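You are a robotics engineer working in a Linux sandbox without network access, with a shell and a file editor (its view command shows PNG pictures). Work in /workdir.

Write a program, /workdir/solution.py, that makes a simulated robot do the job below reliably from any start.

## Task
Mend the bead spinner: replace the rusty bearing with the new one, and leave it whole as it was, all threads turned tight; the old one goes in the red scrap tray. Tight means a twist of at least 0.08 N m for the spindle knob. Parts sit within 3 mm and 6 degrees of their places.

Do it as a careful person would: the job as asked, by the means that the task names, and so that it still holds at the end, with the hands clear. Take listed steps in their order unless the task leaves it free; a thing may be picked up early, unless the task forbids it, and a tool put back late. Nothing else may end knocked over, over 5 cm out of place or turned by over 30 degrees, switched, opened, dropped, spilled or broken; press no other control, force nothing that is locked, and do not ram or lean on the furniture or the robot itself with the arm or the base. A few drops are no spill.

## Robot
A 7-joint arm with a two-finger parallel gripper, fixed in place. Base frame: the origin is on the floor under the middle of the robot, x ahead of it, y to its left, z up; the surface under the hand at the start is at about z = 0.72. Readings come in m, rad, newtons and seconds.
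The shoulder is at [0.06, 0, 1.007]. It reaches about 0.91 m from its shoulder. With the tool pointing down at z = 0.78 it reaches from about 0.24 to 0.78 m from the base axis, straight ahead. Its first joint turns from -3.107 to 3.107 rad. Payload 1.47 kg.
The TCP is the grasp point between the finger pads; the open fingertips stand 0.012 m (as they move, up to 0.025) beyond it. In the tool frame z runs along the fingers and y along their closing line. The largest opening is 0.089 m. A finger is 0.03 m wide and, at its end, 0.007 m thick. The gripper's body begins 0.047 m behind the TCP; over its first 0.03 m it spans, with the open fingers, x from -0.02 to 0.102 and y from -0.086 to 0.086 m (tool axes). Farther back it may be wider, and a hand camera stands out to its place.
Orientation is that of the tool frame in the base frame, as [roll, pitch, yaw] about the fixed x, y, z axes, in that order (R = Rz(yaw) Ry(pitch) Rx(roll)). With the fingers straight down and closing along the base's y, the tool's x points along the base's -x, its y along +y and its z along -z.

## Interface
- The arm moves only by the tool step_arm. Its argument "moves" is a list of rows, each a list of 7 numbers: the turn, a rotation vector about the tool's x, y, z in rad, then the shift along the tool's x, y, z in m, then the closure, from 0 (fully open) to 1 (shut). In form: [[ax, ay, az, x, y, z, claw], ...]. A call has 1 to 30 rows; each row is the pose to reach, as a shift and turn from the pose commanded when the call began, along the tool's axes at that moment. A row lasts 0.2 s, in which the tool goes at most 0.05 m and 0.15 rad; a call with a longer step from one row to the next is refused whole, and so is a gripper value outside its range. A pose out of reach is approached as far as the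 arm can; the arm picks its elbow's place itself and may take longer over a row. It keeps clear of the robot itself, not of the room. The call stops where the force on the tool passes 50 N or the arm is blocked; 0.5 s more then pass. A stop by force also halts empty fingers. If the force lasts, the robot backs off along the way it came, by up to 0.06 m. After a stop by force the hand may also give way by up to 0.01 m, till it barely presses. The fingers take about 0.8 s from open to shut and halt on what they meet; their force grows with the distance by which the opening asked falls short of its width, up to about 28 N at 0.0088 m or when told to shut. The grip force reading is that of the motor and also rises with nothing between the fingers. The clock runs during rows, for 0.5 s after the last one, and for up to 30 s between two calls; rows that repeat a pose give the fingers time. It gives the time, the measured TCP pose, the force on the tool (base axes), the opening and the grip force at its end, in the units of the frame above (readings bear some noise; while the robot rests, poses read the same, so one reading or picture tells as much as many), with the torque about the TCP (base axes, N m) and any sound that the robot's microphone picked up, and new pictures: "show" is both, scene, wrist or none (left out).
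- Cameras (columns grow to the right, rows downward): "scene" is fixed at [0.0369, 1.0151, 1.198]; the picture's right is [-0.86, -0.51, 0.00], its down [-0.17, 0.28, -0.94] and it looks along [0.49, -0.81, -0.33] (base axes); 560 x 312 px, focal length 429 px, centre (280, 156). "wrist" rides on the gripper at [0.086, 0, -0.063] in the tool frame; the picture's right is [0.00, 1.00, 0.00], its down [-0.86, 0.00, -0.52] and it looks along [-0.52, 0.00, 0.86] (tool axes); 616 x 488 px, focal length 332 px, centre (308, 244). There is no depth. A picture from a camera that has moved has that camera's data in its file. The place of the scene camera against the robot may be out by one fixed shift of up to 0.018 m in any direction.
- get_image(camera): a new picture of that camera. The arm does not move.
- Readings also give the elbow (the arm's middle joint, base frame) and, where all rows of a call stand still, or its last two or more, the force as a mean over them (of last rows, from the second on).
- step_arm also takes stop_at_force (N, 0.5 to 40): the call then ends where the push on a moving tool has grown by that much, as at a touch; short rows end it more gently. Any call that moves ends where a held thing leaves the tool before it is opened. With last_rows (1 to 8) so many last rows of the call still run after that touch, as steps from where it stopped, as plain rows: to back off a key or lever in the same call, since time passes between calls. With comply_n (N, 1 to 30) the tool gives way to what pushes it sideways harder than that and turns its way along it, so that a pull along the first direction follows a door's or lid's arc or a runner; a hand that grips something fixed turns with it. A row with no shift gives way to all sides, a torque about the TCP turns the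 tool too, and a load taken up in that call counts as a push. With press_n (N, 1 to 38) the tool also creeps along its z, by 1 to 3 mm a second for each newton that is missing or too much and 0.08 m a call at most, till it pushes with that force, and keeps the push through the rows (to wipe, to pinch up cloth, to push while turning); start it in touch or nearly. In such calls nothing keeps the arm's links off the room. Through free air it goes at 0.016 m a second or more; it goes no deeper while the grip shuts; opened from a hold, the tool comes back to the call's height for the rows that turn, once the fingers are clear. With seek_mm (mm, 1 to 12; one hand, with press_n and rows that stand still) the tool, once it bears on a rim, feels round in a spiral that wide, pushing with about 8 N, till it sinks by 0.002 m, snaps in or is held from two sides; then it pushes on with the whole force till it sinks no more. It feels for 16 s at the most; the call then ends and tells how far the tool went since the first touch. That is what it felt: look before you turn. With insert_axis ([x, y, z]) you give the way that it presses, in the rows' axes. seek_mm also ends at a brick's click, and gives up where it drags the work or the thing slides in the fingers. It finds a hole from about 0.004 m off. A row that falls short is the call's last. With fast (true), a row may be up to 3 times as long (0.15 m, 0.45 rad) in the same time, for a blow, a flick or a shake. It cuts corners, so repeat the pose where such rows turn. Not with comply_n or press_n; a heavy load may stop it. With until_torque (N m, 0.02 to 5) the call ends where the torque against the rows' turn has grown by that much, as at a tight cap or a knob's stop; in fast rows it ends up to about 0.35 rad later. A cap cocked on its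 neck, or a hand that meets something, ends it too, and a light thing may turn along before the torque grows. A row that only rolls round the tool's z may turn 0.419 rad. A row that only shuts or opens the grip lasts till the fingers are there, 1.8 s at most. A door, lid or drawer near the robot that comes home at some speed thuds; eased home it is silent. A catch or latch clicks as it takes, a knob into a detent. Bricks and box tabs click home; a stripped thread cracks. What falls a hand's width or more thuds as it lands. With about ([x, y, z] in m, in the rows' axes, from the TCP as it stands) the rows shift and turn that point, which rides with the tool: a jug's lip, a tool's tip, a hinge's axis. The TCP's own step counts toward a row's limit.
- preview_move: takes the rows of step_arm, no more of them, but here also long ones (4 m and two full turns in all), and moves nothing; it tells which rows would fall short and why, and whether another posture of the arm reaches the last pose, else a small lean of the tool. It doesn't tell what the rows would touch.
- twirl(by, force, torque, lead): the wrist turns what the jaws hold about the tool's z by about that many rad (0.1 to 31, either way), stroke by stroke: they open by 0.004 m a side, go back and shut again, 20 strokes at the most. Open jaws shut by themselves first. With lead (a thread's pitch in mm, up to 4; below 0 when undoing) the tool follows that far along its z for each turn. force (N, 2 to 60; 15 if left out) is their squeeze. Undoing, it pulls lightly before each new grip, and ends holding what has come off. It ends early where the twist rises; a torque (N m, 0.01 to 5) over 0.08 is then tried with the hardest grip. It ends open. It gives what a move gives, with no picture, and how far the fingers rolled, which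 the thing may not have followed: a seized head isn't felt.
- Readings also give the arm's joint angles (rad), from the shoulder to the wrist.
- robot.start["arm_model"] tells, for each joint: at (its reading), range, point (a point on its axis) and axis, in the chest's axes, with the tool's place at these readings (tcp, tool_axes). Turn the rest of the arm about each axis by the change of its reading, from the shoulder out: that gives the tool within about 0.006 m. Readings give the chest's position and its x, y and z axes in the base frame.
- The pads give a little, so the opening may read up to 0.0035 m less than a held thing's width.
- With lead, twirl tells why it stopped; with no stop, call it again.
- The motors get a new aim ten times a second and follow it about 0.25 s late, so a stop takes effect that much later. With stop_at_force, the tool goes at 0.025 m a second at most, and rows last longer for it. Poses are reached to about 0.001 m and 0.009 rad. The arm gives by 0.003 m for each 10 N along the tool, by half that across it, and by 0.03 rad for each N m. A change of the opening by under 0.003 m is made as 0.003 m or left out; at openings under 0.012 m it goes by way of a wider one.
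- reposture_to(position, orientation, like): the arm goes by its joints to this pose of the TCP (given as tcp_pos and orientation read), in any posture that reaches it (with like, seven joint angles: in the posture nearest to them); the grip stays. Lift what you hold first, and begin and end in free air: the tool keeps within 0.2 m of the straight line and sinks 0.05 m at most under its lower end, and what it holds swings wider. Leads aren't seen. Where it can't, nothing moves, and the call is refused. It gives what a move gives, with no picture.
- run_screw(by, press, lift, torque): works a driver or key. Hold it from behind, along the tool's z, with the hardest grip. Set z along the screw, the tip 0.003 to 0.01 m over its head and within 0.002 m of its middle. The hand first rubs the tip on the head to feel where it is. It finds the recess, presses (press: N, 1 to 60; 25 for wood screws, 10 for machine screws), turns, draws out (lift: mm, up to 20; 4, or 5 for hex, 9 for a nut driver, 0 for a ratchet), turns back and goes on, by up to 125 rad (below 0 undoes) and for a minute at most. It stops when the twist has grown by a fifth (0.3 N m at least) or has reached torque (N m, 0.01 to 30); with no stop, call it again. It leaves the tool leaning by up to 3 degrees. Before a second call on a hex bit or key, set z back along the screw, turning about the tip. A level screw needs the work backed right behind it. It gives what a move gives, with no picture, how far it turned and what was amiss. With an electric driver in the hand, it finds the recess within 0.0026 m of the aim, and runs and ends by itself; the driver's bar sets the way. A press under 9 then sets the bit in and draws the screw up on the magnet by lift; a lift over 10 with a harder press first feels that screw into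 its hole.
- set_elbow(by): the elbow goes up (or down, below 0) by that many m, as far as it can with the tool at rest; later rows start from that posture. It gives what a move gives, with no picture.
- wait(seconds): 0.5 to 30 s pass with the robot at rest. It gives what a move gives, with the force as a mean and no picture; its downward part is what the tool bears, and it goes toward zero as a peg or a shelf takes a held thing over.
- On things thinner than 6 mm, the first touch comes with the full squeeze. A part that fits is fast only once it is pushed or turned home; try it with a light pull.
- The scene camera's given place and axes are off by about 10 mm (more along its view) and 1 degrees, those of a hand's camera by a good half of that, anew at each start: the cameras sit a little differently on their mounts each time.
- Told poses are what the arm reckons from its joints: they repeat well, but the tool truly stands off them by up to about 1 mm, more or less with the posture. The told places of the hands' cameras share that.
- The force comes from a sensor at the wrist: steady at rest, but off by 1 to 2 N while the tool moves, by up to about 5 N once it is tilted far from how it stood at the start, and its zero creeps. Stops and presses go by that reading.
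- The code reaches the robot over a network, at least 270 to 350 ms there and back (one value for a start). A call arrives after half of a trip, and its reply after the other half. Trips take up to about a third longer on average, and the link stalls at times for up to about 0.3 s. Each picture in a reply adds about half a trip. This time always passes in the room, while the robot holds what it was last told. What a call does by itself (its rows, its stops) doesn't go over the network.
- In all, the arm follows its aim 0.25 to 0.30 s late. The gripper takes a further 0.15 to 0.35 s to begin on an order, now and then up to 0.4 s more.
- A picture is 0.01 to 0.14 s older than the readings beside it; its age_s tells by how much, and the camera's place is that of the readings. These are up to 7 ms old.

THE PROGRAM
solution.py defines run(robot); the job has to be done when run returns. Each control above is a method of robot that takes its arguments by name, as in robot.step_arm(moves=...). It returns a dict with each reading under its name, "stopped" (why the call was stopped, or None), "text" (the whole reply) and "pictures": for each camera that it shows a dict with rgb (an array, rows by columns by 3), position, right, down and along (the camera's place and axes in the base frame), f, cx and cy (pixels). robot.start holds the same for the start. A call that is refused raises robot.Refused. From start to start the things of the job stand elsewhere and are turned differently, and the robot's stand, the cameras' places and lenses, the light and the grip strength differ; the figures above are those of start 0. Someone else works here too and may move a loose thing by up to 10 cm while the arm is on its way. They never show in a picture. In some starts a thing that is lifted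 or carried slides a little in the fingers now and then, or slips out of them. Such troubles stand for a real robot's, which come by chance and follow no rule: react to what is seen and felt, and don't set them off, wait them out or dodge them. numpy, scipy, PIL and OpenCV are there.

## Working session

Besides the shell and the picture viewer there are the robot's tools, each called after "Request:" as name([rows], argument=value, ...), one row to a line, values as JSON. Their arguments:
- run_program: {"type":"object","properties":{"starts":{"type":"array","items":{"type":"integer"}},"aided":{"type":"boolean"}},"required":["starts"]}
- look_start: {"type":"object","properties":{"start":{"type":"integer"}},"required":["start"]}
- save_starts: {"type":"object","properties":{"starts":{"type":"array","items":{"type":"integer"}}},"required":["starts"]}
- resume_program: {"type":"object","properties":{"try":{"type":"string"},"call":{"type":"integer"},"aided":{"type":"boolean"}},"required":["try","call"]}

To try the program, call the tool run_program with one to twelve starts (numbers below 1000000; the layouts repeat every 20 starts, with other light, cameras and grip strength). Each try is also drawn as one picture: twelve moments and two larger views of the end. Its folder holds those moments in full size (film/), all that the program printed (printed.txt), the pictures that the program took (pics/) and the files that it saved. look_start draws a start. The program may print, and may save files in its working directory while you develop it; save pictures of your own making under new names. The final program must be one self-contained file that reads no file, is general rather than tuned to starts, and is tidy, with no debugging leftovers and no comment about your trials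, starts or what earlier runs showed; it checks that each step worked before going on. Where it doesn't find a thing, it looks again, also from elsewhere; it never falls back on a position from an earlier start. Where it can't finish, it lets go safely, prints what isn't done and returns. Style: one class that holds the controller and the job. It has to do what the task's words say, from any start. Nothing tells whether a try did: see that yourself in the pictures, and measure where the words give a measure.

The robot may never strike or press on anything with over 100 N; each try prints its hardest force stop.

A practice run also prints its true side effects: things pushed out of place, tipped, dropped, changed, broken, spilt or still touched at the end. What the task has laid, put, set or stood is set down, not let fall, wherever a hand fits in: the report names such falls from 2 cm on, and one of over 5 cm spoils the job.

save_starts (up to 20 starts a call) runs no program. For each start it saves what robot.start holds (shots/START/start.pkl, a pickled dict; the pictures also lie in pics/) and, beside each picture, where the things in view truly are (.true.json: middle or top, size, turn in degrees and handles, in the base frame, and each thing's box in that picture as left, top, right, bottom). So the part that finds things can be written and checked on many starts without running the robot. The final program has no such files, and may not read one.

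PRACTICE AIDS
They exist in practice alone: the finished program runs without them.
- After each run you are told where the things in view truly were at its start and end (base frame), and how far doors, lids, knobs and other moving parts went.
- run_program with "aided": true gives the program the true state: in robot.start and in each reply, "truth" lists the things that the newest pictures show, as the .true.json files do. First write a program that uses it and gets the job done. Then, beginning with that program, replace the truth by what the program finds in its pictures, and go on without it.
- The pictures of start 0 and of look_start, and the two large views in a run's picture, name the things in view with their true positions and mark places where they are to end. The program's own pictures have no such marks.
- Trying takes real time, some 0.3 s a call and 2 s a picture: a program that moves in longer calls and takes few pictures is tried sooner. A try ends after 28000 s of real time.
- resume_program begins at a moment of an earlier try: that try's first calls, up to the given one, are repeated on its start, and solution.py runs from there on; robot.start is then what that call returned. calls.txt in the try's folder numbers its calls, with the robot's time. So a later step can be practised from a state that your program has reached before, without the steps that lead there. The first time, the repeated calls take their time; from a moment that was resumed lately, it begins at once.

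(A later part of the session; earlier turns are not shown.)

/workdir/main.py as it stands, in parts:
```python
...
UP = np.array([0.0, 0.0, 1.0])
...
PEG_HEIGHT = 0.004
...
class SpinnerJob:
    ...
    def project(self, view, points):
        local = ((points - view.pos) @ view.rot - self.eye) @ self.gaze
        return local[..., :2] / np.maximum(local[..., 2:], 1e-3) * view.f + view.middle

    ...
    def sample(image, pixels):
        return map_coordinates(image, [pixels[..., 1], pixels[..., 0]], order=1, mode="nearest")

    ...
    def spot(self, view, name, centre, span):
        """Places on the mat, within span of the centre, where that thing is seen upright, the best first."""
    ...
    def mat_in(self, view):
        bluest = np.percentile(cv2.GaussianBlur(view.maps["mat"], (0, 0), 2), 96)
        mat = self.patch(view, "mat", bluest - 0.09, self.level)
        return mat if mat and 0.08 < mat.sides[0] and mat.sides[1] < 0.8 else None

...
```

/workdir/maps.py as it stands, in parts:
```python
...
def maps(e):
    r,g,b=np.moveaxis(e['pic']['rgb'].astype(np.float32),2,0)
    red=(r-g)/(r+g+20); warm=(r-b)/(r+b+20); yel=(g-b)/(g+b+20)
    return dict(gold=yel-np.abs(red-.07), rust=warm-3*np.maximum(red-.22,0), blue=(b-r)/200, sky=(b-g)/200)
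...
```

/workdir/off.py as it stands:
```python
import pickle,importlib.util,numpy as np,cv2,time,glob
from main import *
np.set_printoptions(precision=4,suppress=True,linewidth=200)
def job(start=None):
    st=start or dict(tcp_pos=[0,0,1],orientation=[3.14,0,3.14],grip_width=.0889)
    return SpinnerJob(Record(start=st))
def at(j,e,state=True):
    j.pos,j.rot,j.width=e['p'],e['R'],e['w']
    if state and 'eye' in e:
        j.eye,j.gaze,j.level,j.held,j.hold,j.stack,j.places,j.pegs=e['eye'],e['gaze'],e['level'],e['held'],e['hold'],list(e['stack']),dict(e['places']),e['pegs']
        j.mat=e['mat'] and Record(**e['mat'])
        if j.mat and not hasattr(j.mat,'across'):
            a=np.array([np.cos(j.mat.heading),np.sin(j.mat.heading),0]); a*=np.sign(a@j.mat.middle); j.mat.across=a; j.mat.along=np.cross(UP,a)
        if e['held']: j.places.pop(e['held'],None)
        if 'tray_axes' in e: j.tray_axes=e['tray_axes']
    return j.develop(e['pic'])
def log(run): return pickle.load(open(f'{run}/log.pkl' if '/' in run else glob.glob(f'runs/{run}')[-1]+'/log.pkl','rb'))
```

Request:
run_program(starts=[28,29,30,31,32,33,34,35,36,37,38,39], aided=true)

```text
start 28: the program ran to its end; ended at 788 s after 260 calls; force stops 0; side effects: none; picture: runs/020_start28/film.png
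truly, at the start (base frame, m): new bearing middle [0.355, 0.404, 0.753], turned -90.0 degrees; spinner bowl middle [0.485, 0.264, 0.806], turned -90.0 degrees; twirl grip middle [0.485, 0.264, 0.842], turned -90.0 degrees; spindle knob middle [0.485, 0.264, 0.867], turned -90.0 degrees; red scrap tray top [0.495, 0.464, 0.748], turned 90.0 degrees; spinner foot middle [0.485, 0.264, 0.806], turned -90.0 degrees; bead spinner project board middle [0.435, 0.264, 0.737], turned -90.0 degrees; red scrap tray middle [0.495, 0.464, 0.756], turned -90.0 degrees; bead spinner leaflet middle [0.747, 0.261, 0.853], turned -95.0 degrees
truly, at the end (base frame, m): spinner bowl middle [0.485, 0.264, 0.806], turned -91.0 degrees; twirl grip middle [0.485, 0.263, 0.842], turned -90.0 degrees; spindle knob middle [0.485, 0.263, 0.867], turned -68.0 degrees; rusty bearing middle [0.495, 0.465, 0.753], turned -76.0 degrees; red scrap tray top [0.495, 0.464, 0.748], turned 90.0 degrees; spinner foot middle [0.485, 0.263, 0.806], turned -90.0 degrees; bead spinner project board middle [0.435, 0.264, 0.737], turned -90.0 degrees; red scrap tray middle [0.495, 0.464, 0.756], turned -90.0 degrees; bead spinner leaflet middle [0.747, 0.261, 0.853], turned -95.0 degrees
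751 tighten False w 0.0221 T 0.15 undone 0.6
782 tighten True w 0.0216 T 0.19 undone 0.4
The spinner is mended.
787 END over_t4 press2 pick_u4 recove0 retrie0

start 29: the program ran to its end; ended at 737 s after 231 calls; force stops 0; side effects: none; picture: runs/020_start29/film.png
truly, at the start (base frame, m): new bearing middle [0.405, 0.404, 0.753], turned -90.0 degrees; spinner bowl middle [0.535, 0.264, 0.806], turned -90.0 degrees; twirl grip middle [0.535, 0.264, 0.842], turned -90.0 degrees; spindle knob middle [0.535, 0.264, 0.867], turned -90.0 degrees; red scrap tray top [0.545, 0.464, 0.748], turned 90.0 degrees; spinner foot middle [0.535, 0.264, 0.806], turned -90.0 degrees; bead spinner project board middle [0.485, 0.264, 0.737], turned -90.0 degrees
truly, at the end (base frame, m): spinner bowl middle [0.535, 0.263, 0.806], turned -90.0 degrees; twirl grip middle [0.535, 0.264, 0.842], turned -89.0 degrees; spindle knob middle [0.535, 0.264, 0.867], turned 143.0 degrees; rusty bearing middle [0.545, 0.463, 0.753], turned -50.0 degrees; red scrap tray top [0.545, 0.464, 0.748], turned 90.0 degrees; spinner foot middle [0.535, 0.264, 0.806], turned -90.0 degrees; bead spinner project board middle [0.485, 0.264, 0.737], turned -90.0 degrees; red scrap tray middle [0.545, 0.464, 0.756], turned -90.0 degrees; bead spinner leaflet middle [0.792, 0.331, 0.853], turned -89.0 degrees
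730 tighten True w 0.022 T 0.2 undone 0.2
The spinner is mended.
736 END over_t4 press1 pick_u4 recove0 retrie0

start 30: the program ran to its end; ended at 784 s after 243 calls; force stops 0; side effects: none; picture: runs/020_start30/film.png
truly, at the start (base frame, m): new bearing middle [0.305, 0.304, 0.753], turned -90.0 degrees; spinner bowl middle [0.435, 0.164, 0.806], turned -90.0 degrees; twirl grip middle [0.435, 0.164, 0.842], turned -90.0 degrees; spindle knob middle [0.435, 0.164, 0.867], turned -90.0 degrees; red scrap tray top [0.445, 0.364, 0.748], turned 90.0 degrees; spinner foot middle [0.435, 0.164, 0.806], turned -90.0 degrees; bead spinner project board middle [0.385, 0.164, 0.737], turned -90.0 degrees; bead spinner leaflet middle [0.692, 0.242, 0.853], turned -89.0 degrees; red scrap tray middle [0.445, 0.364, 0.756], turned -90.0 degrees
truly, at the end (base frame, m): spinner bowl middle [0.435, 0.16, 0.806], turned -131.0 degrees; twirl grip middle [0.435, 0.16, 0.842], turned -95.0 degrees; spindle knob middle [0.435, 0.16, 0.867], turned -97.0 degrees; rusty bearing middle [0.445, 0.364, 0.753], turned -58.0 degrees; red scrap tray top [0.445, 0.364, 0.748], turned 90.0 degrees; spinner foot middle [0.435, 0.16, 0.806], turned -97.0 degrees; bead spinner project board middle [0.385, 0.164, 0.737], turned -90.0 degrees; red scrap tray middle [0.445, 0.364, 0.756], turned -90.0 degrees; bead spinner leaflet middle [0.692, 0.242, 0.853], turned -89.0 degrees
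777 tighten True w 0.0215 T 0.17 undone 0.0
The spinner is mended.
782 END over_t4 press3 pick_u4 recove0 retrie0

start 31: the program ran to its end; ended at 789 s after 255 calls; force stops 0; side effects: none; picture: runs/020_start31/film.png
truly, at the start (base frame, m): new bearing middle [0.305, 0.304, 0.753], turned -90.0 degrees; spinner bowl middle [0.435, 0.164, 0.806], turned -90.0 degrees; twirl grip middle [0.435, 0.164, 0.842], turned -90.0 degrees; spindle knob middle [0.435, 0.164, 0.867], turned -90.0 degrees; red scrap tray top [0.445, 0.364, 0.748], turned 90.0 degrees; spinner foot middle [0.435, 0.164, 0.806], turned -90.0 degrees; bead spinner project board middle [0.385, 0.164, 0.737], turned -90.0 degrees; bead spinner leaflet middle [0.698, 0.157, 0.853], turned -86.0 degrees
truly, at the end (base frame, m): spinner bowl middle [0.434, 0.163, 0.806], turned -91.0 degrees; twirl grip middle [0.434, 0.163, 0.842], turned -89.0 degrees; spindle knob middle [0.434, 0.163, 0.867], turned -91.0 degrees; rusty bearing middle [0.446, 0.365, 0.753], turned -58.0 degrees; red scrap tray top [0.445, 0.364, 0.748], turned 90.0 degrees; spinner foot middle [0.434, 0.163, 0.806], turned -91.0 degrees; bead spinner project board middle [0.385, 0.164, 0.737], turned -90.0 degrees; red scrap tray middle [0.445, 0.364, 0.756], turned -90.0 degrees; bead spinner leaflet middle [0.698, 0.157, 0.853], turned -86.0 degrees
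33 calibrate False w 0.0888
783 tighten True w 0.0216 T 0.18 undone 0.0
The spinner is mended.
788 END over_t4 press3 pick_u4 recove0 retrie0

start 32: the program ran to its end; ended at 737 s after 234 calls; force stops 0; side effects: none; picture: runs/020_start32/film.png
truly, at the start (base frame, m): new bearing middle [0.405, 0.454, 0.753], turned -90.0 degrees; spinner bowl middle [0.535, 0.314, 0.806], turned -90.0 degrees; twirl grip middle [0.535, 0.314, 0.842], turned -90.0 degrees; spindle knob middle [0.535, 0.314, 0.867], turned -90.0 degrees; red scrap tray top [0.545, 0.514, 0.748], turned 90.0 degrees; bead spinner project board middle [0.485, 0.314, 0.737], turned -90.0 degrees; spinner foot middle [0.535, 0.314, 0.806], turned -90.0 degrees
truly, at the end (base frame, m): spinner bowl middle [0.534, 0.314, 0.806], turned -90.0 degrees; twirl grip middle [0.535, 0.314, 0.842], turned -104.0 degrees; spindle knob middle [0.535, 0.314, 0.867], turned 148.0 degrees; rusty bearing middle [0.544, 0.514, 0.753], turned -31.0 degrees; red scrap tray top [0.545, 0.514, 0.748], turned 90.0 degrees; spinner foot middle [0.535, 0.314, 0.806], turned -90.0 degrees; bead spinner project board middle [0.485, 0.314, 0.737], turned -90.0 degrees; bead spinner leaflet middle [0.781, 0.302, 0.853], turned -91.0 degrees; red scrap tray middle [0.545, 0.514, 0.756], turned -90.0 degrees
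731 tighten True w 0.0215 T 0.17 undone 0.2
The spinner is mended.
736 END over_t4 press1 pick_u4 recove0 retrie0

start 33: the program ran to its end; ended at 712 s after 228 calls; force stops 0; side effects: none; picture: runs/020_start33/film.png
truly, at the start (base frame, m): new bearing middle [0.355, 0.404, 0.753], turned -90.0 degrees; spinner bowl middle [0.485, 0.264, 0.806], turned -90.0 degrees; twirl grip middle [0.485, 0.264, 0.842], turned -90.0 degrees; spindle knob middle [0.485, 0.264, 0.867], turned -90.0 degrees; red scrap tray top [0.495, 0.464, 0.748], turned 90.0 degrees; spinner foot middle [0.485, 0.264, 0.806], turned -90.0 degrees; bead spinner project board middle [0.435, 0.264, 0.737], turned -90.0 degrees
truly, at the end (base frame, m): spinner bowl middle [0.485, 0.264, 0.806], turned -91.0 degrees; twirl grip middle [0.485, 0.264, 0.842], turned -90.0 degrees; spindle knob middle [0.485, 0.264, 0.867], turned -86.0 degrees; rusty bearing middle [0.498, 0.463, 0.753], turned -87.0 degrees; red scrap tray top [0.495, 0.464, 0.748], turned 90.0 degrees; spinner foot middle [0.485, 0.264, 0.806], turned -90.0 degrees; bead spinner project board middle [0.435, 0.264, 0.737], turned -90.0 degrees; bead spinner leaflet middle [0.743, 0.277, 0.853], turned -90.0 degrees; red scrap tray middle [0.495, 0.464, 0.756], turned -90.0 degrees
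706 tighten True w 0.0216 T 0.17 undone 0.6
The spinner is mended.
711 END over_t4 press2 pick_u4 recove0 retrie0

start 34: the program ran to its end; ended at 717 s after 230 calls; force stops 0; side effects: none; picture: runs/020_start34/film.png
truly, at the start (base frame, m): new bearing middle [0.305, 0.304, 0.753], turned -90.0 degrees; spinner bowl middle [0.435, 0.164, 0.806], turned -90.0 degrees; twirl grip middle [0.435, 0.164, 0.842], turned -90.0 degrees; spindle knob middle [0.435, 0.164, 0.867], turned -90.0 degrees; red scrap tray top [0.445, 0.364, 0.748], turned 90.0 degrees; spinner foot middle [0.435, 0.164, 0.806], turned -90.0 degrees; bead spinner project board middle [0.385, 0.164, 0.737], turned -90.0 degrees; red scrap tray middle [0.445, 0.364, 0.756], turned -90.0 degrees; bead spinner leaflet middle [0.717, 0.296, 0.853], turned -104.0 degrees
truly, at the end (base frame, m): spinner bowl middle [0.434, 0.164, 0.806], turned -90.0 degrees; twirl grip middle [0.435, 0.164, 0.842], turned -90.0 degrees; spindle knob middle [0.435, 0.164, 0.867], turned -90.0 degrees; rusty bearing middle [0.445, 0.365, 0.753], turned -59.0 degrees; red scrap tray top [0.445, 0.364, 0.748], turned 90.0 degrees; spinner foot middle [0.435, 0.164, 0.806], turned -90.0 degrees; bead spinner project board middle [0.385, 0.164, 0.737], turned -90.0 degrees; red scrap tray middle [0.445, 0.364, 0.756], turned -90.0 degrees; bead spinner leaflet middle [0.717, 0.296, 0.853], turned -104.0 degrees
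710 tighten True w 0.0216 T 0.17 undone 0.2
The spinner is mended.
715 END over_t4 press1 pick_u4 recove0 retrie0

start 35: the program ran to its end; ended at 1044 s after 375 calls; force stops 0; side effects: none; picture: runs/020_start35/film.png
truly, at the start (base frame, m): new bearing middle [0.355, 0.404, 0.753], turned -90.0 degrees; spinner bowl middle [0.485, 0.264, 0.806], turned -90.0 degrees; twirl grip middle [0.485, 0.264, 0.842], turned -90.0 degrees; spindle knob middle [0.485, 0.264, 0.867], turned -90.0 degrees; red scrap tray top [0.495, 0.464, 0.748], turned 90.0 degrees; spinner foot middle [0.485, 0.264, 0.806], turned -90.0 degrees; bead spinner project board middle [0.435, 0.264, 0.737], turned -90.0 degrees; bead spinner leaflet middle [0.733, 0.273, 0.853], turned -84.0 degrees; red scrap tray middle [0.495, 0.464, 0.756], turned -90.0 degrees
truly, at the end (base frame, m): spinner bowl middle [0.485, 0.257, 0.806], turned -92.0 degrees; twirl grip middle [0.486, 0.258, 0.842], turned 124.0 degrees; spindle knob middle [0.486, 0.258, 0.867], turned -69.0 degrees; rusty bearing middle [0.493, 0.465, 0.753], turned -85.0 degrees; red scrap tray top [0.495, 0.464, 0.748], turned 90.0 degrees; spinner foot middle [0.486, 0.258, 0.806], turned -95.0 degrees; bead spinner project board middle [0.435, 0.264, 0.737], turned -90.0 degrees; bead spinner leaflet middle [0.733, 0.273, 0.853], turned -84.0 degrees; red scrap tray middle [0.495, 0.464, 0.756], turned -90.0 degrees
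339 the bowl slipped out of the fingers
397 the old bearing slipped out of the fingers
434 pic 24 seen [ 0  1 36] t0 s1.00 err 2 t0
508 the new bearing slipped out of the fingers
546 pic 39 seen [-177  227    6] t0 s1.00 err 2 t0
669 clamp sleeve False w 0.0281
670 the sleeve does not stand where it was
709 pic 55 seen [ -11 -163   10] t90 s0.93 err 1 t90
786 pic 64 seen [  26 -232   16] t0 s0.95 err 1 t180
1037 tighten True w 0.0215 T 0.16 undone 0.4
The spinner is mended.
1042 END over_t5 press3 pick_u6 recove4 retrie1

start 36: the program ran to its end; ended at 747 s after 233 calls; force stops 0; side effects: none; picture: runs/020_start36/film.png
truly, at the start (base frame, m): new bearing middle [0.355, 0.404, 0.753], turned -90.0 degrees; spinner bowl middle [0.485, 0.264, 0.806], turned -90.0 degrees; twirl grip middle [0.485, 0.264, 0.842], turned -90.0 degrees; spindle knob middle [0.485, 0.264, 0.867], turned -90.0 degrees; red scrap tray top [0.495, 0.464, 0.748], turned 90.0 degrees; red scrap tray middle [0.495, 0.464, 0.756], turned -90.0 degrees
truly, at the end (base frame, m): spinner bowl middle [0.486, 0.263, 0.806], turned -86.0 degrees; twirl grip middle [0.485, 0.264, 0.842], turned -90.0 degrees; spindle knob middle [0.485, 0.264, 0.867], turned -73.0 degrees; rusty bearing middle [0.495, 0.465, 0.753], turned -76.0 degrees; red scrap tray top [0.495, 0.464, 0.748], turned 90.0 degrees; spinner foot middle [0.485, 0.264, 0.806], turned -90.0 degrees; bead spinner project board middle [0.435, 0.264, 0.737], turned -90.0 degrees; red scrap tray middle [0.495, 0.464, 0.756], turned -90.0 degrees; bead spinner leaflet middle [0.752, 0.237, 0.853], turned -88.0 degrees
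741 tighten True w 0.0216 T 0.16 undone 0.6
The spinner is mended.
746 END over_t4 press2 pick_u4 recove0 retrie0

start 37: the program ran to its end; ended at 726 s after 227 calls; force stops 0; side effects: none; picture: runs/020_start37/film.png
truly, at the start (base frame, m): new bearing middle [0.355, 0.404, 0.753], turned -90.0 degrees; spinner bowl middle [0.485, 0.264, 0.806], turned -90.0 degrees; twirl grip middle [0.485, 0.264, 0.842], turned -90.0 degrees; spindle knob middle [0.485, 0.264, 0.867], turned -90.0 degrees; red scrap tray top [0.495, 0.464, 0.748], turned 90.0 degrees; red scrap tray middle [0.495, 0.464, 0.756], turned -90.0 degrees; spinner foot middle [0.485, 0.264, 0.806], turned -90.0 degrees; bead spinner project board middle [0.435, 0.264, 0.737], turned -90.0 degrees
truly, at the end (base frame, m): spinner bowl middle [0.483, 0.264, 0.806], turned -93.0 degrees; twirl grip middle [0.483, 0.264, 0.842], turned -105.0 degrees; spindle knob middle [0.484, 0.264, 0.867], turned -73.0 degrees; rusty bearing middle [0.494, 0.465, 0.753], turned -86.0 degrees; red scrap tray top [0.495, 0.464, 0.748], turned 90.0 degrees; spinner foot middle [0.484, 0.264, 0.806], turned -94.0 degrees; bead spinner project board middle [0.435, 0.264, 0.737], turned -90.0 degrees; bead spinner leaflet middle [0.72, 0.252, 0.853], turned -93.0 degrees; red scrap tray middle [0.495, 0.464, 0.756], turned -90.0 degrees
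720 tighten True w 0.022 T 0.18 undone 0.2
The spinner is mended.
725 END over_t4 press2 pick_u4 recove0 retrie0

start 38: the program ran to its end; ended at 750 s after 232 calls; force stops 0; side effects: none; picture: runs/020_start38/film.png
truly, at the start (base frame, m): new bearing middle [0.355, 0.454, 0.753], turned -90.0 degrees; spinner bowl middle [0.485, 0.314, 0.806], turned -90.0 degrees; twirl grip middle [0.485, 0.314, 0.842], turned -90.0 degrees; spindle knob middle [0.485, 0.314, 0.867], turned -90.0 degrees; red scrap tray top [0.495, 0.514, 0.748], turned 90.0 degrees; spinner foot middle [0.485, 0.314, 0.806], turned -90.0 degrees; bead spinner project board middle [0.435, 0.314, 0.737], turned -90.0 degrees
truly, at the end (base frame, m): spinner bowl middle [0.484, 0.314, 0.806], turned -91.0 degrees; twirl grip middle [0.484, 0.314, 0.842], turned -90.0 degrees; spindle knob middle [0.485, 0.314, 0.867], turned -60.0 degrees; rusty bearing middle [0.495, 0.514, 0.753], turned -78.0 degrees; red scrap tray top [0.495, 0.514, 0.748], turned 90.0 degrees; spinner foot middle [0.485, 0.314, 0.806], turned -90.0 degrees; bead spinner project board middle [0.435, 0.314, 0.737], turned -90.0 degrees; red scrap tray middle [0.495, 0.514, 0.756], turned -90.0 degrees; bead spinner leaflet middle [0.772, 0.364, 0.853], turned -94.0 degrees
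744 tighten True w 0.0216 T 0.26 undone 0.6
The spinner is mended.
749 END over_t4 press2 pick_u4 recove0 retrie0

start 39: the program ran to its end; ended at 735 s after 232 calls; force stops 0; side effects: none; picture: runs/020_start39/film.png
truly, at the start (base frame, m): new bearing middle [0.355, 0.404, 0.753], turned -90.0 degrees; spinner bowl middle [0.485, 0.264, 0.806], turned -90.0 degrees; twirl grip middle [0.485, 0.264, 0.842], turned -90.0 degrees; spindle knob middle [0.485, 0.264, 0.867], turned -90.0 degrees; red scrap tray top [0.495, 0.464, 0.748], turned 90.0 degrees; spinner foot middle [0.485, 0.264, 0.806], turned -90.0 degrees; bead spinner project board middle [0.435, 0.264, 0.737], turned -90.0 degrees
truly, at the end (base frame, m): spinner bowl middle [0.485, 0.264, 0.806], turned -89.0 degrees; twirl grip middle [0.485, 0.264, 0.842], turned -90.0 degrees; spindle knob middle [0.485, 0.264, 0.867], turned -70.0 degrees; rusty bearing middle [0.494, 0.465, 0.753], turned -86.0 degrees; red scrap tray top [0.495, 0.464, 0.748], turned 90.0 degrees; spinner foot middle [0.485, 0.264, 0.806], turned -90.0 degrees; bead spinner project board middle [0.435, 0.264, 0.737], turned -90.0 degrees; red scrap tray middle [0.495, 0.464, 0.756], turned -90.0 degrees; bead spinner leaflet middle [0.761, 0.394, 0.853], turned -108.0 degrees
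729 tighten True w 0.0215 T 0.22 undone 0.6
The spinner is mended.
734 END over_t4 press3 pick_u4 recove0 retrie0
```

```bash
cd /workdir; for s in 28 29 30 31 32 33 34 36 37 38 39; do echo "== $s"; grep -h '!!' runs/020_start$s/full.txt | sed 's/  */ /g' | grep -v 'SOUND' | cut -c1-150 | grep -v "TRUE old bearing\|HOLD old bearing" | grep 'foot\|HOLD\|knob' | head -8; done
```

```text
== 28
== 29
== 30
 510.6 #159 !! TRUE foot moved [0.435 0.164 0.806] -> [0.437 0.161 0.806] tilt 0 yaw -93.0
== 31
== 32
== 33
== 34
== 36
== 37
== 38
 294.1 #66 !! HOLD knob true-believed [ 0.8 -0.8 -0.4] tilt 0 z 0.753 w 0.0216
 571.0 #196 !! HOLD knob true-believed [-1.5 0.2 0.8] tilt 0 z 0.872 w 0.0216
== 39
```

```bash
cd /workdir && sed 's/  */ /g' runs/020_start35/full.txt | awk '$1>300 && $1<900' | grep -v 'cpu\|> clamp\|> search' | cut -c1-170
```

```text
 305.2 #73 HOLD sleeve true-believed [ 1.5 -0.2 0.3] tilt 0 z 0.901 w 0.0179
 305.2 #73 > park sleeve
 305.2 #73 > lower sleeve
 316.2 #77 stop stopped in row 6: the force on the tool changed by as much as was asked; the commanded pos z 0.7796 F [-0.6, 0.0, 0.2]
 319.4 #79 > draw_off bowl
 339.0 #88 HOLD bowl true-believed [ 2.4 -0.5 22.5] tilt 0 z 0.806 w 0.0082
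 339.0 #88 stop stopped in row 6: the held thing left the tool; the commanded pose is now the measured one z 0.8553 F [-2.9, -1.9, -1.1]
 339.0 #88 X the bowl slipped out of the fingers
 342.9 #90 > draw_off bowl
 361.3 #97 HOLD bowl true-believed [ 1.8 -0.8 0.5] tilt 0 z 0.906 w 0.0218
 361.3 #97 > park bowl
 361.3 #97 > lower bowl
 371.1 #101 stop stopped in row 7: the force on the tool changed by as much as was asked; the commanded pos z 0.7931 F [-0.8, 0.3, -0.2]
 374.5 #103 > draw_off old bearing
 397.6 #112 HOLD old bearing true-believed [58.8 0.1 87.8] tilt 0 z 0.779 w 0.0
 397.6 #112 stop stopped in row 22: the held thing left the tool; the commanded pose is now the measured on z 0.907 F [-0.6, -0.1, -0.4]
 397.6 #112 X the old bearing slipped out of the fingers
 400.7 #114 > recover old bearing
 434.6 #134 X pic 24 seen [ 0 1 36] t0 s1.00 err 2 t0
 434.6 #134 > draw_off old bearing
 458.6 #142 HOLD old bearing true-believed [ 2.9 -0.2 -1.9] tilt 0 z 0.892 w 0.0281
 458.6 #142 > discard old bearing
 461.3 #143 !! HOLD old bearing true-believed [ 0.8 -0.1 -0.1] tilt 23 z 0.895 w 0.0281
 462.7 #145 > lower old bearing
 465.2 #146 !! HOLD old bearing true-believed [ 3.2 0.3 -0.9] tilt 0 z 0.893 w 0.0281
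 472.2 #149 stop stopped in row 6: the force on the tool changed by as much as was asked; the commanded pos z 0.7778 F [-0.8, 0.0, 0.0]
 480.9 #155 > pick_up new bearing
 506.1 #169 HOLD new bearing true-believed [ 2.7 -0.2 -0.9] tilt 0 z 0.765 w 0.0277
 506.1 #169 > slide_on new bearing
 506.1 #169 > over_tip new bearing
 508.4 #170 !! HOLD new bearing true-believed [154.1 39.1 75.6] tilt 0 z 0.749 w 0.0
 508.4 #170 !! SOUND ['heard: thud']
 508.4 #170 stop stopped in row 7: the held thing left the tool; the commanded pose is now the measured one z 0.9166 F [-0.4, 0.0, -1.0]
 508.4 #170 X the new bearing slipped out of the fingers
 511.5 #172 > recover new bearing
 546.1 #192 X pic 39 seen [-177 227 6] t0 s1.00 err 2 t0
 546.1 #192 > pick_up new bearing
 570.2 #204 HOLD new bearing true-believed [ 2.2 0.3 -0.6] tilt 0 z 0.761 w 0.0281
 570.2 #204 > slide_on new bearing
 570.2 #204 > over_tip new bearing
 582.1 #210 stop stopped in row 9: the force on the tool changed by as much as was asked; the commanded pos z 0.8887 F [-0.9, 0.8, -0.4]
 582.1 #210 > press
 591.4 #211 press {'seek_mm': 4} [ -1. 0.1 -79.9] [-0.3, 0.4, -1.0]
 593.3 #212 stop stopped in row 5: the force on the tool changed by as much as was asked; the commanded pos z 0.8057 F [-0.5, 0.0, -0.2]
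 597.5 #214 > pick_up bowl
 613.0 #222 HOLD bowl true-believed [1.2 0.2 0.7] tilt 0 z 0.777 w 0.0218
 613.0 #222 > slide_on bowl
 613.0 #222 > over_tip bowl
 623.8 #228 stop stopped in row 9: the force on the tool changed by as much as was asked; the commanded pos z 0.9036 F [-0.5, -0.2, -1.1]
 623.8 #228 > press
 646.6 #229 !! TRUE new bearing moved [0.485 0.263 0.779] -> [0.487 0.258 0.779] tilt 0 yaw -130.0
 646.6 #229 !! TRUE foot moved [0.485 0.264 0.806] -> [0.486 0.258 0.806] tilt 0 yaw -95.0
 646.6 #229 press {'seek_mm': 4} [ 0.7 -5.1 -71.4] [3.4, 0.0, 6.7]
 647.9 #230 stop stopped in row 2: the force on the tool changed by as much as was asked; the commanded pos z 0.8322 F [0.4, 0.1, 0.4]
 651.7 #232 > pick_up sleeve
 661.9 #237 !! TRUE sleeve moved [0.514 0.023 0.759] -> [0.476 0.094 0.753] tilt 90 yaw -151.0
 669.0 #241 X clamp sleeve False w 0.0281
 670.9 #243 X the sleeve does not stand where it was
 675.4 #245 > recover sleeve
 709.0 #265 X pic 55 seen [ -11 -163 10] t90 s0.93 err 1 t90
 709.0 #265 > retrieve sleeve
 735.9 #273 HOLD sleeve true-believed [-18.6 0.3 0.3] tilt 90 z 0.764 w 0.0156
 735.9 #273 > park sleeve
 735.9 #273 > lower sleeve
 742.5 #275 !! HOLD sleeve true-believed [ 1. -0.3 1. ] tilt 166 z 0.903 w 0.0156
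 749.4 #278 stop stopped in row 7: the force on the tool changed by as much as was asked; the commanded pos z 0.7745 F [-0.6, 0.3, 0.5]
 750.9 #279 !! TRUE sleeve moved [0.513 0.022 0.76 ] -> [0.513 0.025 0.759] tilt 180 yaw 124.0
 752.6 #280 > recover sleeve
 786.6 #300 X pic 64 seen [ 26 -232 16] t0 s0.95 err 1 t180
 786.6 #300 > pick_up sleeve
 804.4 #308 HOLD sleeve true-believed [1.9 0.1 0.3] tilt 180 z 0.771 w 0.0156
 804.4 #308 > slide_on sleeve
 804.4 #308 > over_tip sleeve
 818.9 #315 stop stopped in row 6: the force on the tool changed by as much as was asked; the commanded pos z 0.8624 F [-0.5, -0.1, 0.3]
 822.3 #317 > pick_up knob
 838.7 #325 HOLD knob true-believed [1.2 0. 0.4] tilt 0 z 0.765 w 0.0218
 838.7 #325 > screw_on knob
 838.7 #325 > start_thread
 838.7 #325 > over_tip knob
 851.4 #332 stop stopped in row 5: the force on the tool changed by as much as was asked; the commanded pos z 0.891 F [-1.5, -0.6, -0.2]
 851.4 #332 > press
 853.9 #333 press {'comply_n': 1} [-0.1 -0.1 -0.1] [-0.3, -0.4, 6.2]
 864.4 #338 comes_free False -0.6 [-0.3, 4.4, -1.5] 0.8907
```

```bash
cd /workdir && cat show.py; python3 - <<'E'
from off import *
L=log('020_start35')
for i,e in enumerate(L):
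    if 590<e['t']<675: print(i,e['name'],e['t'],e['T']['sleeve'],e['p'])
E
sed 's/  */ /g' runs/020_start35/full.txt | awk '$1>650 && $1<672' | cut -c1-170
```

```text
import pickle,sys,cv2,numpy as np
run=sys.argv[1]; L=pickle.load(open(f'{run}/log.pkl','rb'))
idx=[int(a) for a in sys.argv[2].split(',')] if len(sys.argv)>2 and sys.argv[2]!='all' else range(len(L))
nc=int(sys.argv[3]) if len(sys.argv)>3 else 3
ims=[]
for i in idx:
    im=np.ascontiguousarray(L[i]['pic']['rgb'][:,:,::-1]); 
    if im.shape[0]!=488: im=cv2.copyMakeBorder(im,0,488-im.shape[0],0,616-im.shape[1],cv2.BORDER_CONSTANT)
    cv2.putText(im,f"{i} {L[i]['name']}",(5,20),0,0.6,(0,255,255),2); ims.append(im)
while len(ims)%nc: ims.append(ims[0]*0)
cv2.imwrite('v/a.png',np.vstack([np.hstack(ims[r:r+nc]) for r in range(0,len(ims),nc)]))
43 pick_up bowl 601.9 (array([0.514, 0.023, 0.759]), 0, -90.0) [0.4657 0.1164 0.8469]
44 slide_on bowl/over_tip bowl 618.8 (array([0.514, 0.023, 0.759]), 0, -90.0) [0.4867 0.2621 0.9344]
45 pick_up sleeve 656.5 (array([0.514, 0.023, 0.759]), 0, -90.0) [0.5142 0.0213 0.8347]
46 pick_up sleeve 670.9 (array([0.476, 0.094, 0.753]), 90, -151.0) [0.5147 0.0218 0.8341]
 651.7 #232 > pick_up sleeve
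 656.5 #235 pic 45 detect sleeve 0.01 [0.5143 0.0214 0.7444] err [ 0.3 -1.6 0.4] cpu 0.0 q [ 0.2 0.2 -0.1 2.3 0. 0.7 -1.5]
 656.5 #235 > clamp sleeve
 661.9 #237 !! TRUE sleeve moved [0.514 0.023 0.759] -> [0.476 0.094 0.753] tilt 90 yaw -151.0
 669.0 #241 X clamp sleeve False w 0.0281
 670.9 #243 pic 46 detect sleeve 0.01 None cpu 0.0 q [ 0.2 0.2 -0.1 2.3 0. 0.7 -1.5]
 670.9 #243 pic 46 detect sleeve 0.12 None cpu 0.2 q [ 0.2 0.2 -0.1 2.3 0. 0.7 -1.5]
 670.9 #243 X the sleeve does not stand where it was
```

```bash
cd /workdir && python3 show.py runs/020_start35 45,46 2; sed -n 234,243p runs/020_start35/calls.txt | cut -c1-200; grep -h "TRUE" runs/020_start*/full.txt runs/019_start*/full.txt | sed 's/  */ /g' | cut -c1-120 | head -0; for s in 28 29 30 31 32 33 34 36 37 38 39; do grep -H '!! TRUE' runs/020_start$s/full.txt | sed 's/  */ /g; s/runs.020_start//; s/.full.txt//' | cut -c1-130; done
```

```text
234 656.8 s get_image
235 658.4 s step_arm
236 661.9 s step_arm
237 663.8 s step_arm
238 665.5 s step_arm
239 667.2 s step_arm
240 669.0 s step_arm
241 670.9 s step_arm
242 671.2 s get_image
243 673.1 s step_arm
30: 463.9 #142 !! TRUE bowl moved [0.415 0.019 0.765] -> [0.452 0.022 0.766] tilt 1 yaw -90.0
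30: 463.9 #143 !! TRUE bowl moved [0.452 0.022 0.766] -> [0.483 0.024 0.765] tilt 0 yaw -92.0
30: 510.6 #159 !! TRUE new bearing moved [0.435 0.164 0.779] -> [0.437 0.161 0.78 ] tilt 0 yaw -133.0
30: 510.6 #159 !! TRUE foot moved [0.435 0.164 0.806] -> [0.437 0.161 0.806] tilt 0 yaw -93.0
36: 524.3 #173 !! TRUE sleeve moved [0.486 0.264 0.852] -> [0.485 0.264 0.842] tilt 0 yaw -90.0
37: 465.7 #151 !! TRUE bowl moved [0.485 0.264 0.819] -> [0.485 0.264 0.806] tilt 0 yaw -89.0
```

View /workdir/v/a.png

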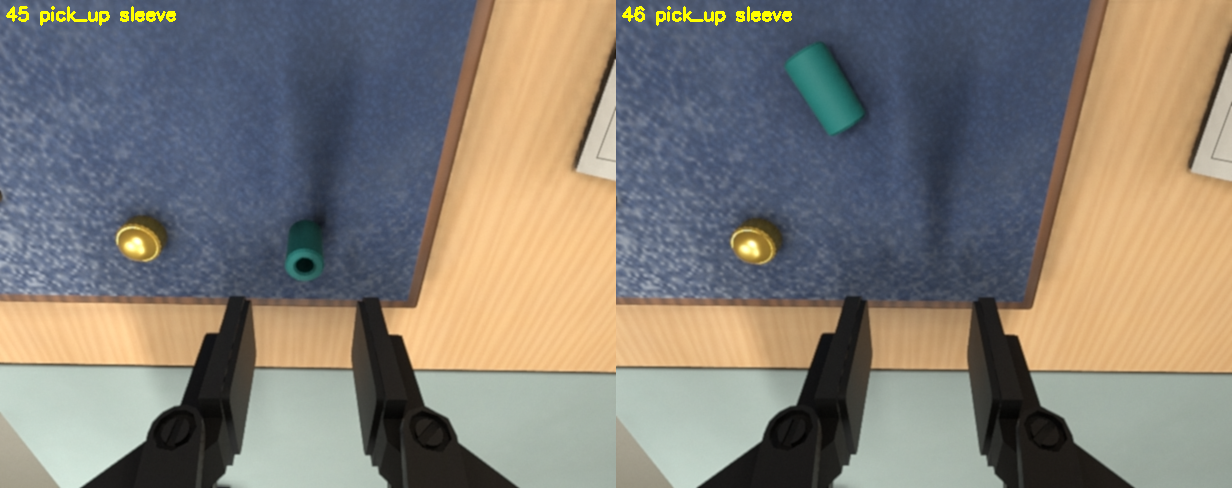

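```bash
cd /workdir && for s in 29 38; do echo == $s; sed 's/  */ /g' runs/020_start$s/full.txt | grep 'rolled\|comes_free\|tighten\|stop the\|stop it\|press {' | cut -c1-140; done; python3 - <<'E'
from off import *
for s in (28,29,32,38):
    L=log('020_start%d'%s); print(s,[(int(e['t']),e['T']['knob'][2],round(e['T']['knob'][0][2],3)) for e in L if 'knob' in e['name'] and 'knob' in e['T']], L[-1]['T']['knob'])
E
head -30 runs/020_start31/full.txt | cut -c1-150; ls runs/020_start29
```

```text
== 29
 132.1 #36 rolled -14.329 z 0.8867 w 0.0327 T [0.02, 0.02, -0.01]
 211.5 #47 rolled -14.835 z 0.8896 w 0.0327 T [0.01, 0.0, 0.0]
 261.9 #58 stop it has come off its thread and is still held z 0.8965 F [0.1, -0.2, -0.4]
 261.9 #58 rolled -8.552 z 0.8965 w 0.0217 T [0.04, 0.01, -0.01]
 545.3 #188 press {'comply_n': 1} [ 0. 0. -0.1] [-1.1, -1.0, 6.5]
 557.8 #194 comes_free False 0.0 [1.8, 2.4, -2.3] 0.8908
 636.2 #204 rolled 19.548 z 0.888 w 0.0327 T [0.03, -0.02, -0.01]
 710.3 #214 stop the twist at the wrist rose to the torque asked for z 0.8853 F [-0.3, -0.1, 0.4]
 710.3 #214 rolled 15.516 z 0.8853 w 0.0327 T [0.02, -0.03, 0.0]
 725.1 #223 > tighten
 730.7 #228 X tighten True w 0.022 T 0.2 undone 0.2
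== 38
 136.9 #39 rolled -14.329 z 0.8876 w 0.0328 T [-0.04, 0.02, 0.01]
 215.3 #49 rolled -14.486 z 0.8899 w 0.0328 T [0.05, 0.01, 0.0]
 279.1 #60 stop it has come off its thread and is still held z 0.8958 F [0.0, -0.2, -0.8]
 279.1 #60 rolled -11.868 z 0.8958 w 0.0216 T [0.02, 0.02, 0.0]
 455.5 #138 press {'seek_mm': 4} [ 4. -2.6 -80.1] [0.1, -0.3, -0.8]
 562.1 #192 press {'comply_n': 1} [0. 0. 0.] [0.0, -1.2, 6.7]
 572.5 #197 comes_free False -0.3 [3.1, 1.6, -2.0] 0.8907
 652.1 #207 rolled 19.373 z 0.8903 w 0.0328 T [0.03, 0.11, 0.02]
 727.4 #217 stop the twist at the wrist rose to the torque asked for z 0.8847 F [0.4, -0.6, -0.3]
 727.4 #217 rolled 15.341 z 0.8847 w 0.0337 T [0.1, 0.06, 0.02]
 741.1 #226 > tighten
 744.4 #229 X tighten True w 0.0216 T 0.26 undone 0.6
28 [(52, -90.0, np.float64(0.867)), (137, 11.0, np.float64(0.869)), (224, -68.0, np.float64(0.872)), (525, -67.0, np.float64(0.752)), (542, -67.0, np.float64(0.894)), (569, 156.0, np.float64(0.872)), (647, 125.0, np.float64(0.869)), (722, -61.0, np.float64(0.867)), (769, -68.0, np.float64(0.867))] (array([0.485, 0.263, 0.867]), 0, -68.0)
29 [(53, -90.0, np.float64(0.867)), (140, 11.0, np.float64(0.869)), (219, 142.0, np.float64(0.871)), (518, 144.0, np.float64(0.752)), (536, 144.0, np.float64(0.895)), (566, 7.0, np.float64(0.872)), (644, -29.0, np.float64(0.869)), (717, 153.0, np.float64(0.867))] (array([0.535, 0.264, 0.867]), 0, 143.0)
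32 [(54, -90.0, np.float64(0.867)), (141, 21.0, np.float64(0.869)), (220, 151.0, np.float64(0.871)), (519, 150.0, np.float64(0.752)), (536, 149.0, np.float64(0.895)), (563, 12.0, np.float64(0.872)), (642, -27.0, np.float64(0.869)), (715, 157.0, np.float64(0.867))] (array([0.535, 0.314, 0.867]), 0, 148.0)
38 [(55, -90.0, np.float64(0.867)), (142, 12.0, np.float64(0.869)), (222, 122.0, np.float64(0.871)), (536, -59.0, np.float64(0.752)), (553, -59.0, np.float64(0.894)), (580, 164.0, np.float64(0.872)), (659, 134.0, np.float64(0.869)), (733, -55.0, np.float64(0.867))] (array([0.485, 0.314, 0.867]), 0, -60.0)
   0.0 #1 > find_board
  13.1 #7 > calibrate
  33.9 #19 X calibrate False w 0.0888
  33.9 #19 eye [ 0.0863  0.004  -0.0674] level 0.744 pegs [ 0.4156  0.1332  0.7487  0.3052 -0.0561  0.7488]
  33.9 #19 > find_board
  45.8 #26 > calibrate
  66.9 #38  > touch_mat
  76.8 #42   stop stopped in row 11: the force on the tool changed by as much as was asked; the commanded po z 0.7693 F [0.0, -0.4, 0.2]
  78.5 #43  felt [np.float64(0.7443)] seen 0.7436509747703279
  78.5 #43 eye [ 0.0857  0.0044 -0.0664] level 0.7442897125641489 pegs [ 0.3051  0.0242  0.7483  0.3053 -0.0559  0.7483]
  85.9 #47 > search foot tray new bearing
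  89.2 #50  pic 17 detect foot 0.33 [0.4326 0.164  0.7443] err [-2.4  0.   0.3] cpu 0.1 q [ 0.7 -0.2 -0.3  1.9  0.1  1.8 -2.7]
  89.2 #50  pic 17 detect tray 0.33 [0.445  0.3648 0.7443] err [0.  0.8 0.3] cpu 0.0 q [ 0.7 -0.2 -0.3  1.9  0.1  1.8 -2.7]
  89.2 #50  pic 17 detect new bearing 0.33 [0.3044 0.3053 0.7443] err [-0.6  1.3 -3.2] cpu 0.3 q [ 0.7 -0.2 -0.3  1.9  0.1  1.8 -2.7]
  89.2 #50 > draw_off knob
  95.2 #53  pic 18 detect foot 0.01 [0.435  0.1646 0.7443] err [-0.   0.6  0.3] cpu 0.0 q [ 0.6 -0.1 -0.2  2.4 -0.   0.9 -1.1]
  95.2 #53  > clamp knob
 172.2 #58  HOLD knob true-believed [-0.5 -0.3  0.5] tilt 0 z 0.869 w 0.0328
 172.2 #58  rolled -14.155 z 0.8882 w 0.0328 T [0.04, -0.01, -0.01]
 178.2 #63  pic 19 detect foot 0.01 [0.4349 0.1644 0.7443] err [-0.1  0.4  0.3] cpu 0.0 q [ 0.3 -0.1  0.1  2.3  0.   0.9 -1.2]
 178.2 #63  > clamp knob
 248.5 #68  HOLD knob true-believed [ 0.  -0.2  0.3] tilt 0 z 0.871 w 0.0328
 248.5 #68  rolled -14.137 z 0.8903 w 0.0328 T [0.01, -0.02, -0.01]
 255.0 #73  pic 20 detect foot 0.01 [0.4351 0.1646 0.7443] err [0.1 0.6 0.3] cpu 0.0 q [ 0.3 -0.1  0.1  2.3  0.   0.9 -1.2]
 255.0 #73  > clamp knob
 309.8 #78  HOLD knob true-believed [ 0.8 -0.3  0.7] tilt 0 z 0.877 w 0.022
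 309.8 #78  stop it has come off its thread and is still held z 0.8958 F [-0.1, 0.2, -0.4]
 309.8 #78  rolled -10.996 z 0.8958 w 0.022 T [-0.03, -0.01, -0.01]
 313.3 #80 > park knob
 313.3 #80  > lower knob
calls.txt
film
film.png
full.txt
log.pkl
pics
printed.txt
solution.py
```

```bash
cd /workdir && grep -h 'TRUE foot moved\|TRUE tray moved' runs/01[4-9]*/printed.txt runs/019*/full.txt 2>/dev/null | sed 's/  */ /g' | cut -c1-120 | head -20; cat > t9.py <<'E'
from off import *
import os
for r in sorted(glob.glob('runs/01[689]_*')+glob.glob('runs/020_*')):
    L=log(r); 
    fb=[e for e in L if e['name'].endswith('find_board') or e['name'].startswith('find_board')]
    if not fb: continue
    S=None
    for e in L:
        if 'foot' in e['T']: S=e['T']['foot'][0]; break
    out=[]
    for e in fb:
        j=job(); v=at(j,e,False); j.mat=j.mat_in(v)
        if not j.mat: continue
        c=j.spot(v,'peg',j.mat.middle+PEG_HEIGHT*UP,.33)
        w=v.maps['warm']; a=cv2.GaussianBlur(w,(0,0),3); b=a-cv2.GaussianBlur(w,(0,0),10)
        for p in c:
            d=min(np.linalg.norm((p-S)[:2]-o) for o in ([-.13,-.14],[-.13,-.22]))
            out.append('%s%.2f/%.2f'%('*' if d<.02 else 'N' if np.linalg.norm((p-S)[:2]-[-.13,.14])<.02 else '',j.sample(a,j.project(v,p[None]))[0],j.sample(b,j.project(v,p[None]))[0]))
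        out.append('|')
    print(r[5:],' '.join(out))
E
OMP_NUM_THREADS=1 python3 t9.py
```

```text
 391.6 #73 !! TRUE foot moved [0.435 0.164 0.806] -> [0.43 0.163 0.806] tilt 0 yaw -21.0
 570.6 #213 !! TRUE foot moved [0.485 0.264 0.806] -> [0.482 0.263 0.806] tilt 0 yaw -90.0
 585.7 #224 !! TRUE foot moved [0.482 0.263 0.806] -> [0.48 0.261 0.806] tilt 0 yaw -90.0
 620.7 #241 !! TRUE foot moved [0.482 0.311 0.806] -> [0.479 0.31 0.806] tilt 0 yaw -89.0
 559.8 #208 !! TRUE foot moved [0.533 0.263 0.806] -> [0.53 0.262 0.806] tilt 0 yaw -90.0
016_start0 *0.25/0.27 *0.25/0.28 N0.09/0.14 0.30/0.10 |
016_start1 *0.14/0.28 *0.14/0.28 N-0.00/0.15 |
016_start10 N-0.01/0.17 *0.16/0.29 *0.16/0.30 |
016_start11 *0.16/0.29 *0.14/0.29 N0.01/0.20 0.17/-0.07 | N0.00/0.18 *0.18/0.30 *0.18/0.31 |
016_start12 *0.20/0.28 *0.19/0.27 N0.02/0.13 |
016_start2 *0.18/0.30 *0.19/0.30 N0.01/0.17 0.24/0.07 |
016_start3 N0.02/0.16 *0.18/0.28 *0.18/0.29 0.25/0.06 | *0.17/0.28 *0.16/0.28 N0.02/0.18 0.25/0.07 | *0.19/0.28 N0.03/0.16 *0.18/0.29 |
016_start4 *0.15/0.26 *0.16/0.28 N-0.02/0.13 |
016_start5 *0.18/0.28 N0.03/0.17 *0.18/0.29 0.24/0.07 |
016_start7 *0.17/0.28 *0.17/0.27 N0.05/0.19 0.28/0.00 0.20/-0.05 | *0.19/0.28 *0.20/0.29 N0.03/0.16 |
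016_start8 *0.15/0.27 *0.15/0.29 N-0.02/0.13 |
016_start9 *0.18/0.29 *0.17/0.30 N0.02/0.18 |
018_start13 *0.09/0.27 *0.10/0.27 N-0.01/0.18 0.25/0.00 0.17/0.13 | *0.12/0.29 *0.12/0.28 N-0.02/0.17 |
018_start14 *0.12/0.27 *0.12/0.27 N0.01/0.18 0.24/-0.02 0.19/0.06 | *0.14/0.28 *0.14/0.29 N0.00/0.16 |
018_start15 *0.18/0.28 N0.03/0.16 *0.19/0.29 |
018_start16 *0.13/0.27 N-0.01/0.16 *0.13/0.28 |
018_start17 *0.19/0.28 *0.19/0.29 N0.03/0.15 |
018_start19 *0.18/0.27 *0.18/0.28 N0.01/0.13 |
018_start2 *0.18/0.30 *0.19/0.30 N0.01/0.17 0.24/0.07 |
018_start4 *0.15/0.26 *0.16/0.29 N-0.01/0.13 |
018_start5 *0.18/0.28 N0.02/0.16 *0.18/0.29 |
018_start8 *0.14/0.27 *0.16/0.29 N-0.02/0.13 |
019_start20 *0.16/0.27 *0.16/0.28 N-0.02/0.13 |
019_start21 *0.18/0.26 *0.18/0.28 N0.02/0.13 |
019_start22 *0.20/0.27 *0.19/0.28 N0.05/0.17 | *0.21/0.27 N0.05/0.16 *0.22/0.29 |
019_start23 *0.12/0.27 N-0.03/0.15 *0.12/0.28 |
019_start24 *0.21/0.27 *0.21/0.28 N0.05/0.14 |
019_start25 N0.03/0.17 *0.18/0.28 *0.18/0.30 |
019_start26 *0.18/0.28 *0.18/0.28 N0.04/0.18 0.22/-0.06 | *0.19/0.28 N0.04/0.16 *0.19/0.29 |
019_start27 *0.19/0.28 *0.18/0.27 N0.02/0.13 |
020_start28 *0.20/0.27 *0.20/0.28 N0.03/0.15 |
020_start29 *0.16/0.28 N-0.00/0.16 *0.16/0.29 |
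020_start30 *0.20/0.28 *0.19/0.28 N0.07/0.19 | *0.19/0.27 N0.05/0.16 *0.20/0.29 |
020_start31 *0.20/0.29 *0.19/0.28 N0.08/0.22 | N0.04/0.18 *0.24/0.31 *0.22/0.31 0.28/0.07 | *0.23/0.30 N0.09/0.22 *0.22/0.30 | *0.22/0.30 *0.22/0.29 N0.05/0.18 |
020_start32 *0.13/0.29 *0.13/0.28 N-0.00/0.17 |
020_start33 *0.15/0.27 *0.15/0.28 N-0.01/0.15 |
020_start34 *0.19/0.27 *0.19/0.28 N0.02/0.13 |
020_start35 *0.19/0.26 *0.20/0.28 N0.01/0.12 |
020_start36 *0.17/0.28 N0.00/0.15 *0.17/0.29 |
020_start37 *0.20/0.26 *0.21/0.28 N0.04/0.13 |
020_start38 *0.17/0.28 *0.16/0.27 N0.03/0.18 0.19/-0.06 | *0.18/0.27 *0.19/0.29 N0.03/0.16 |
020_start39 *0.18/0.27 *0.19/0.29 N0.02/0.15 |
```

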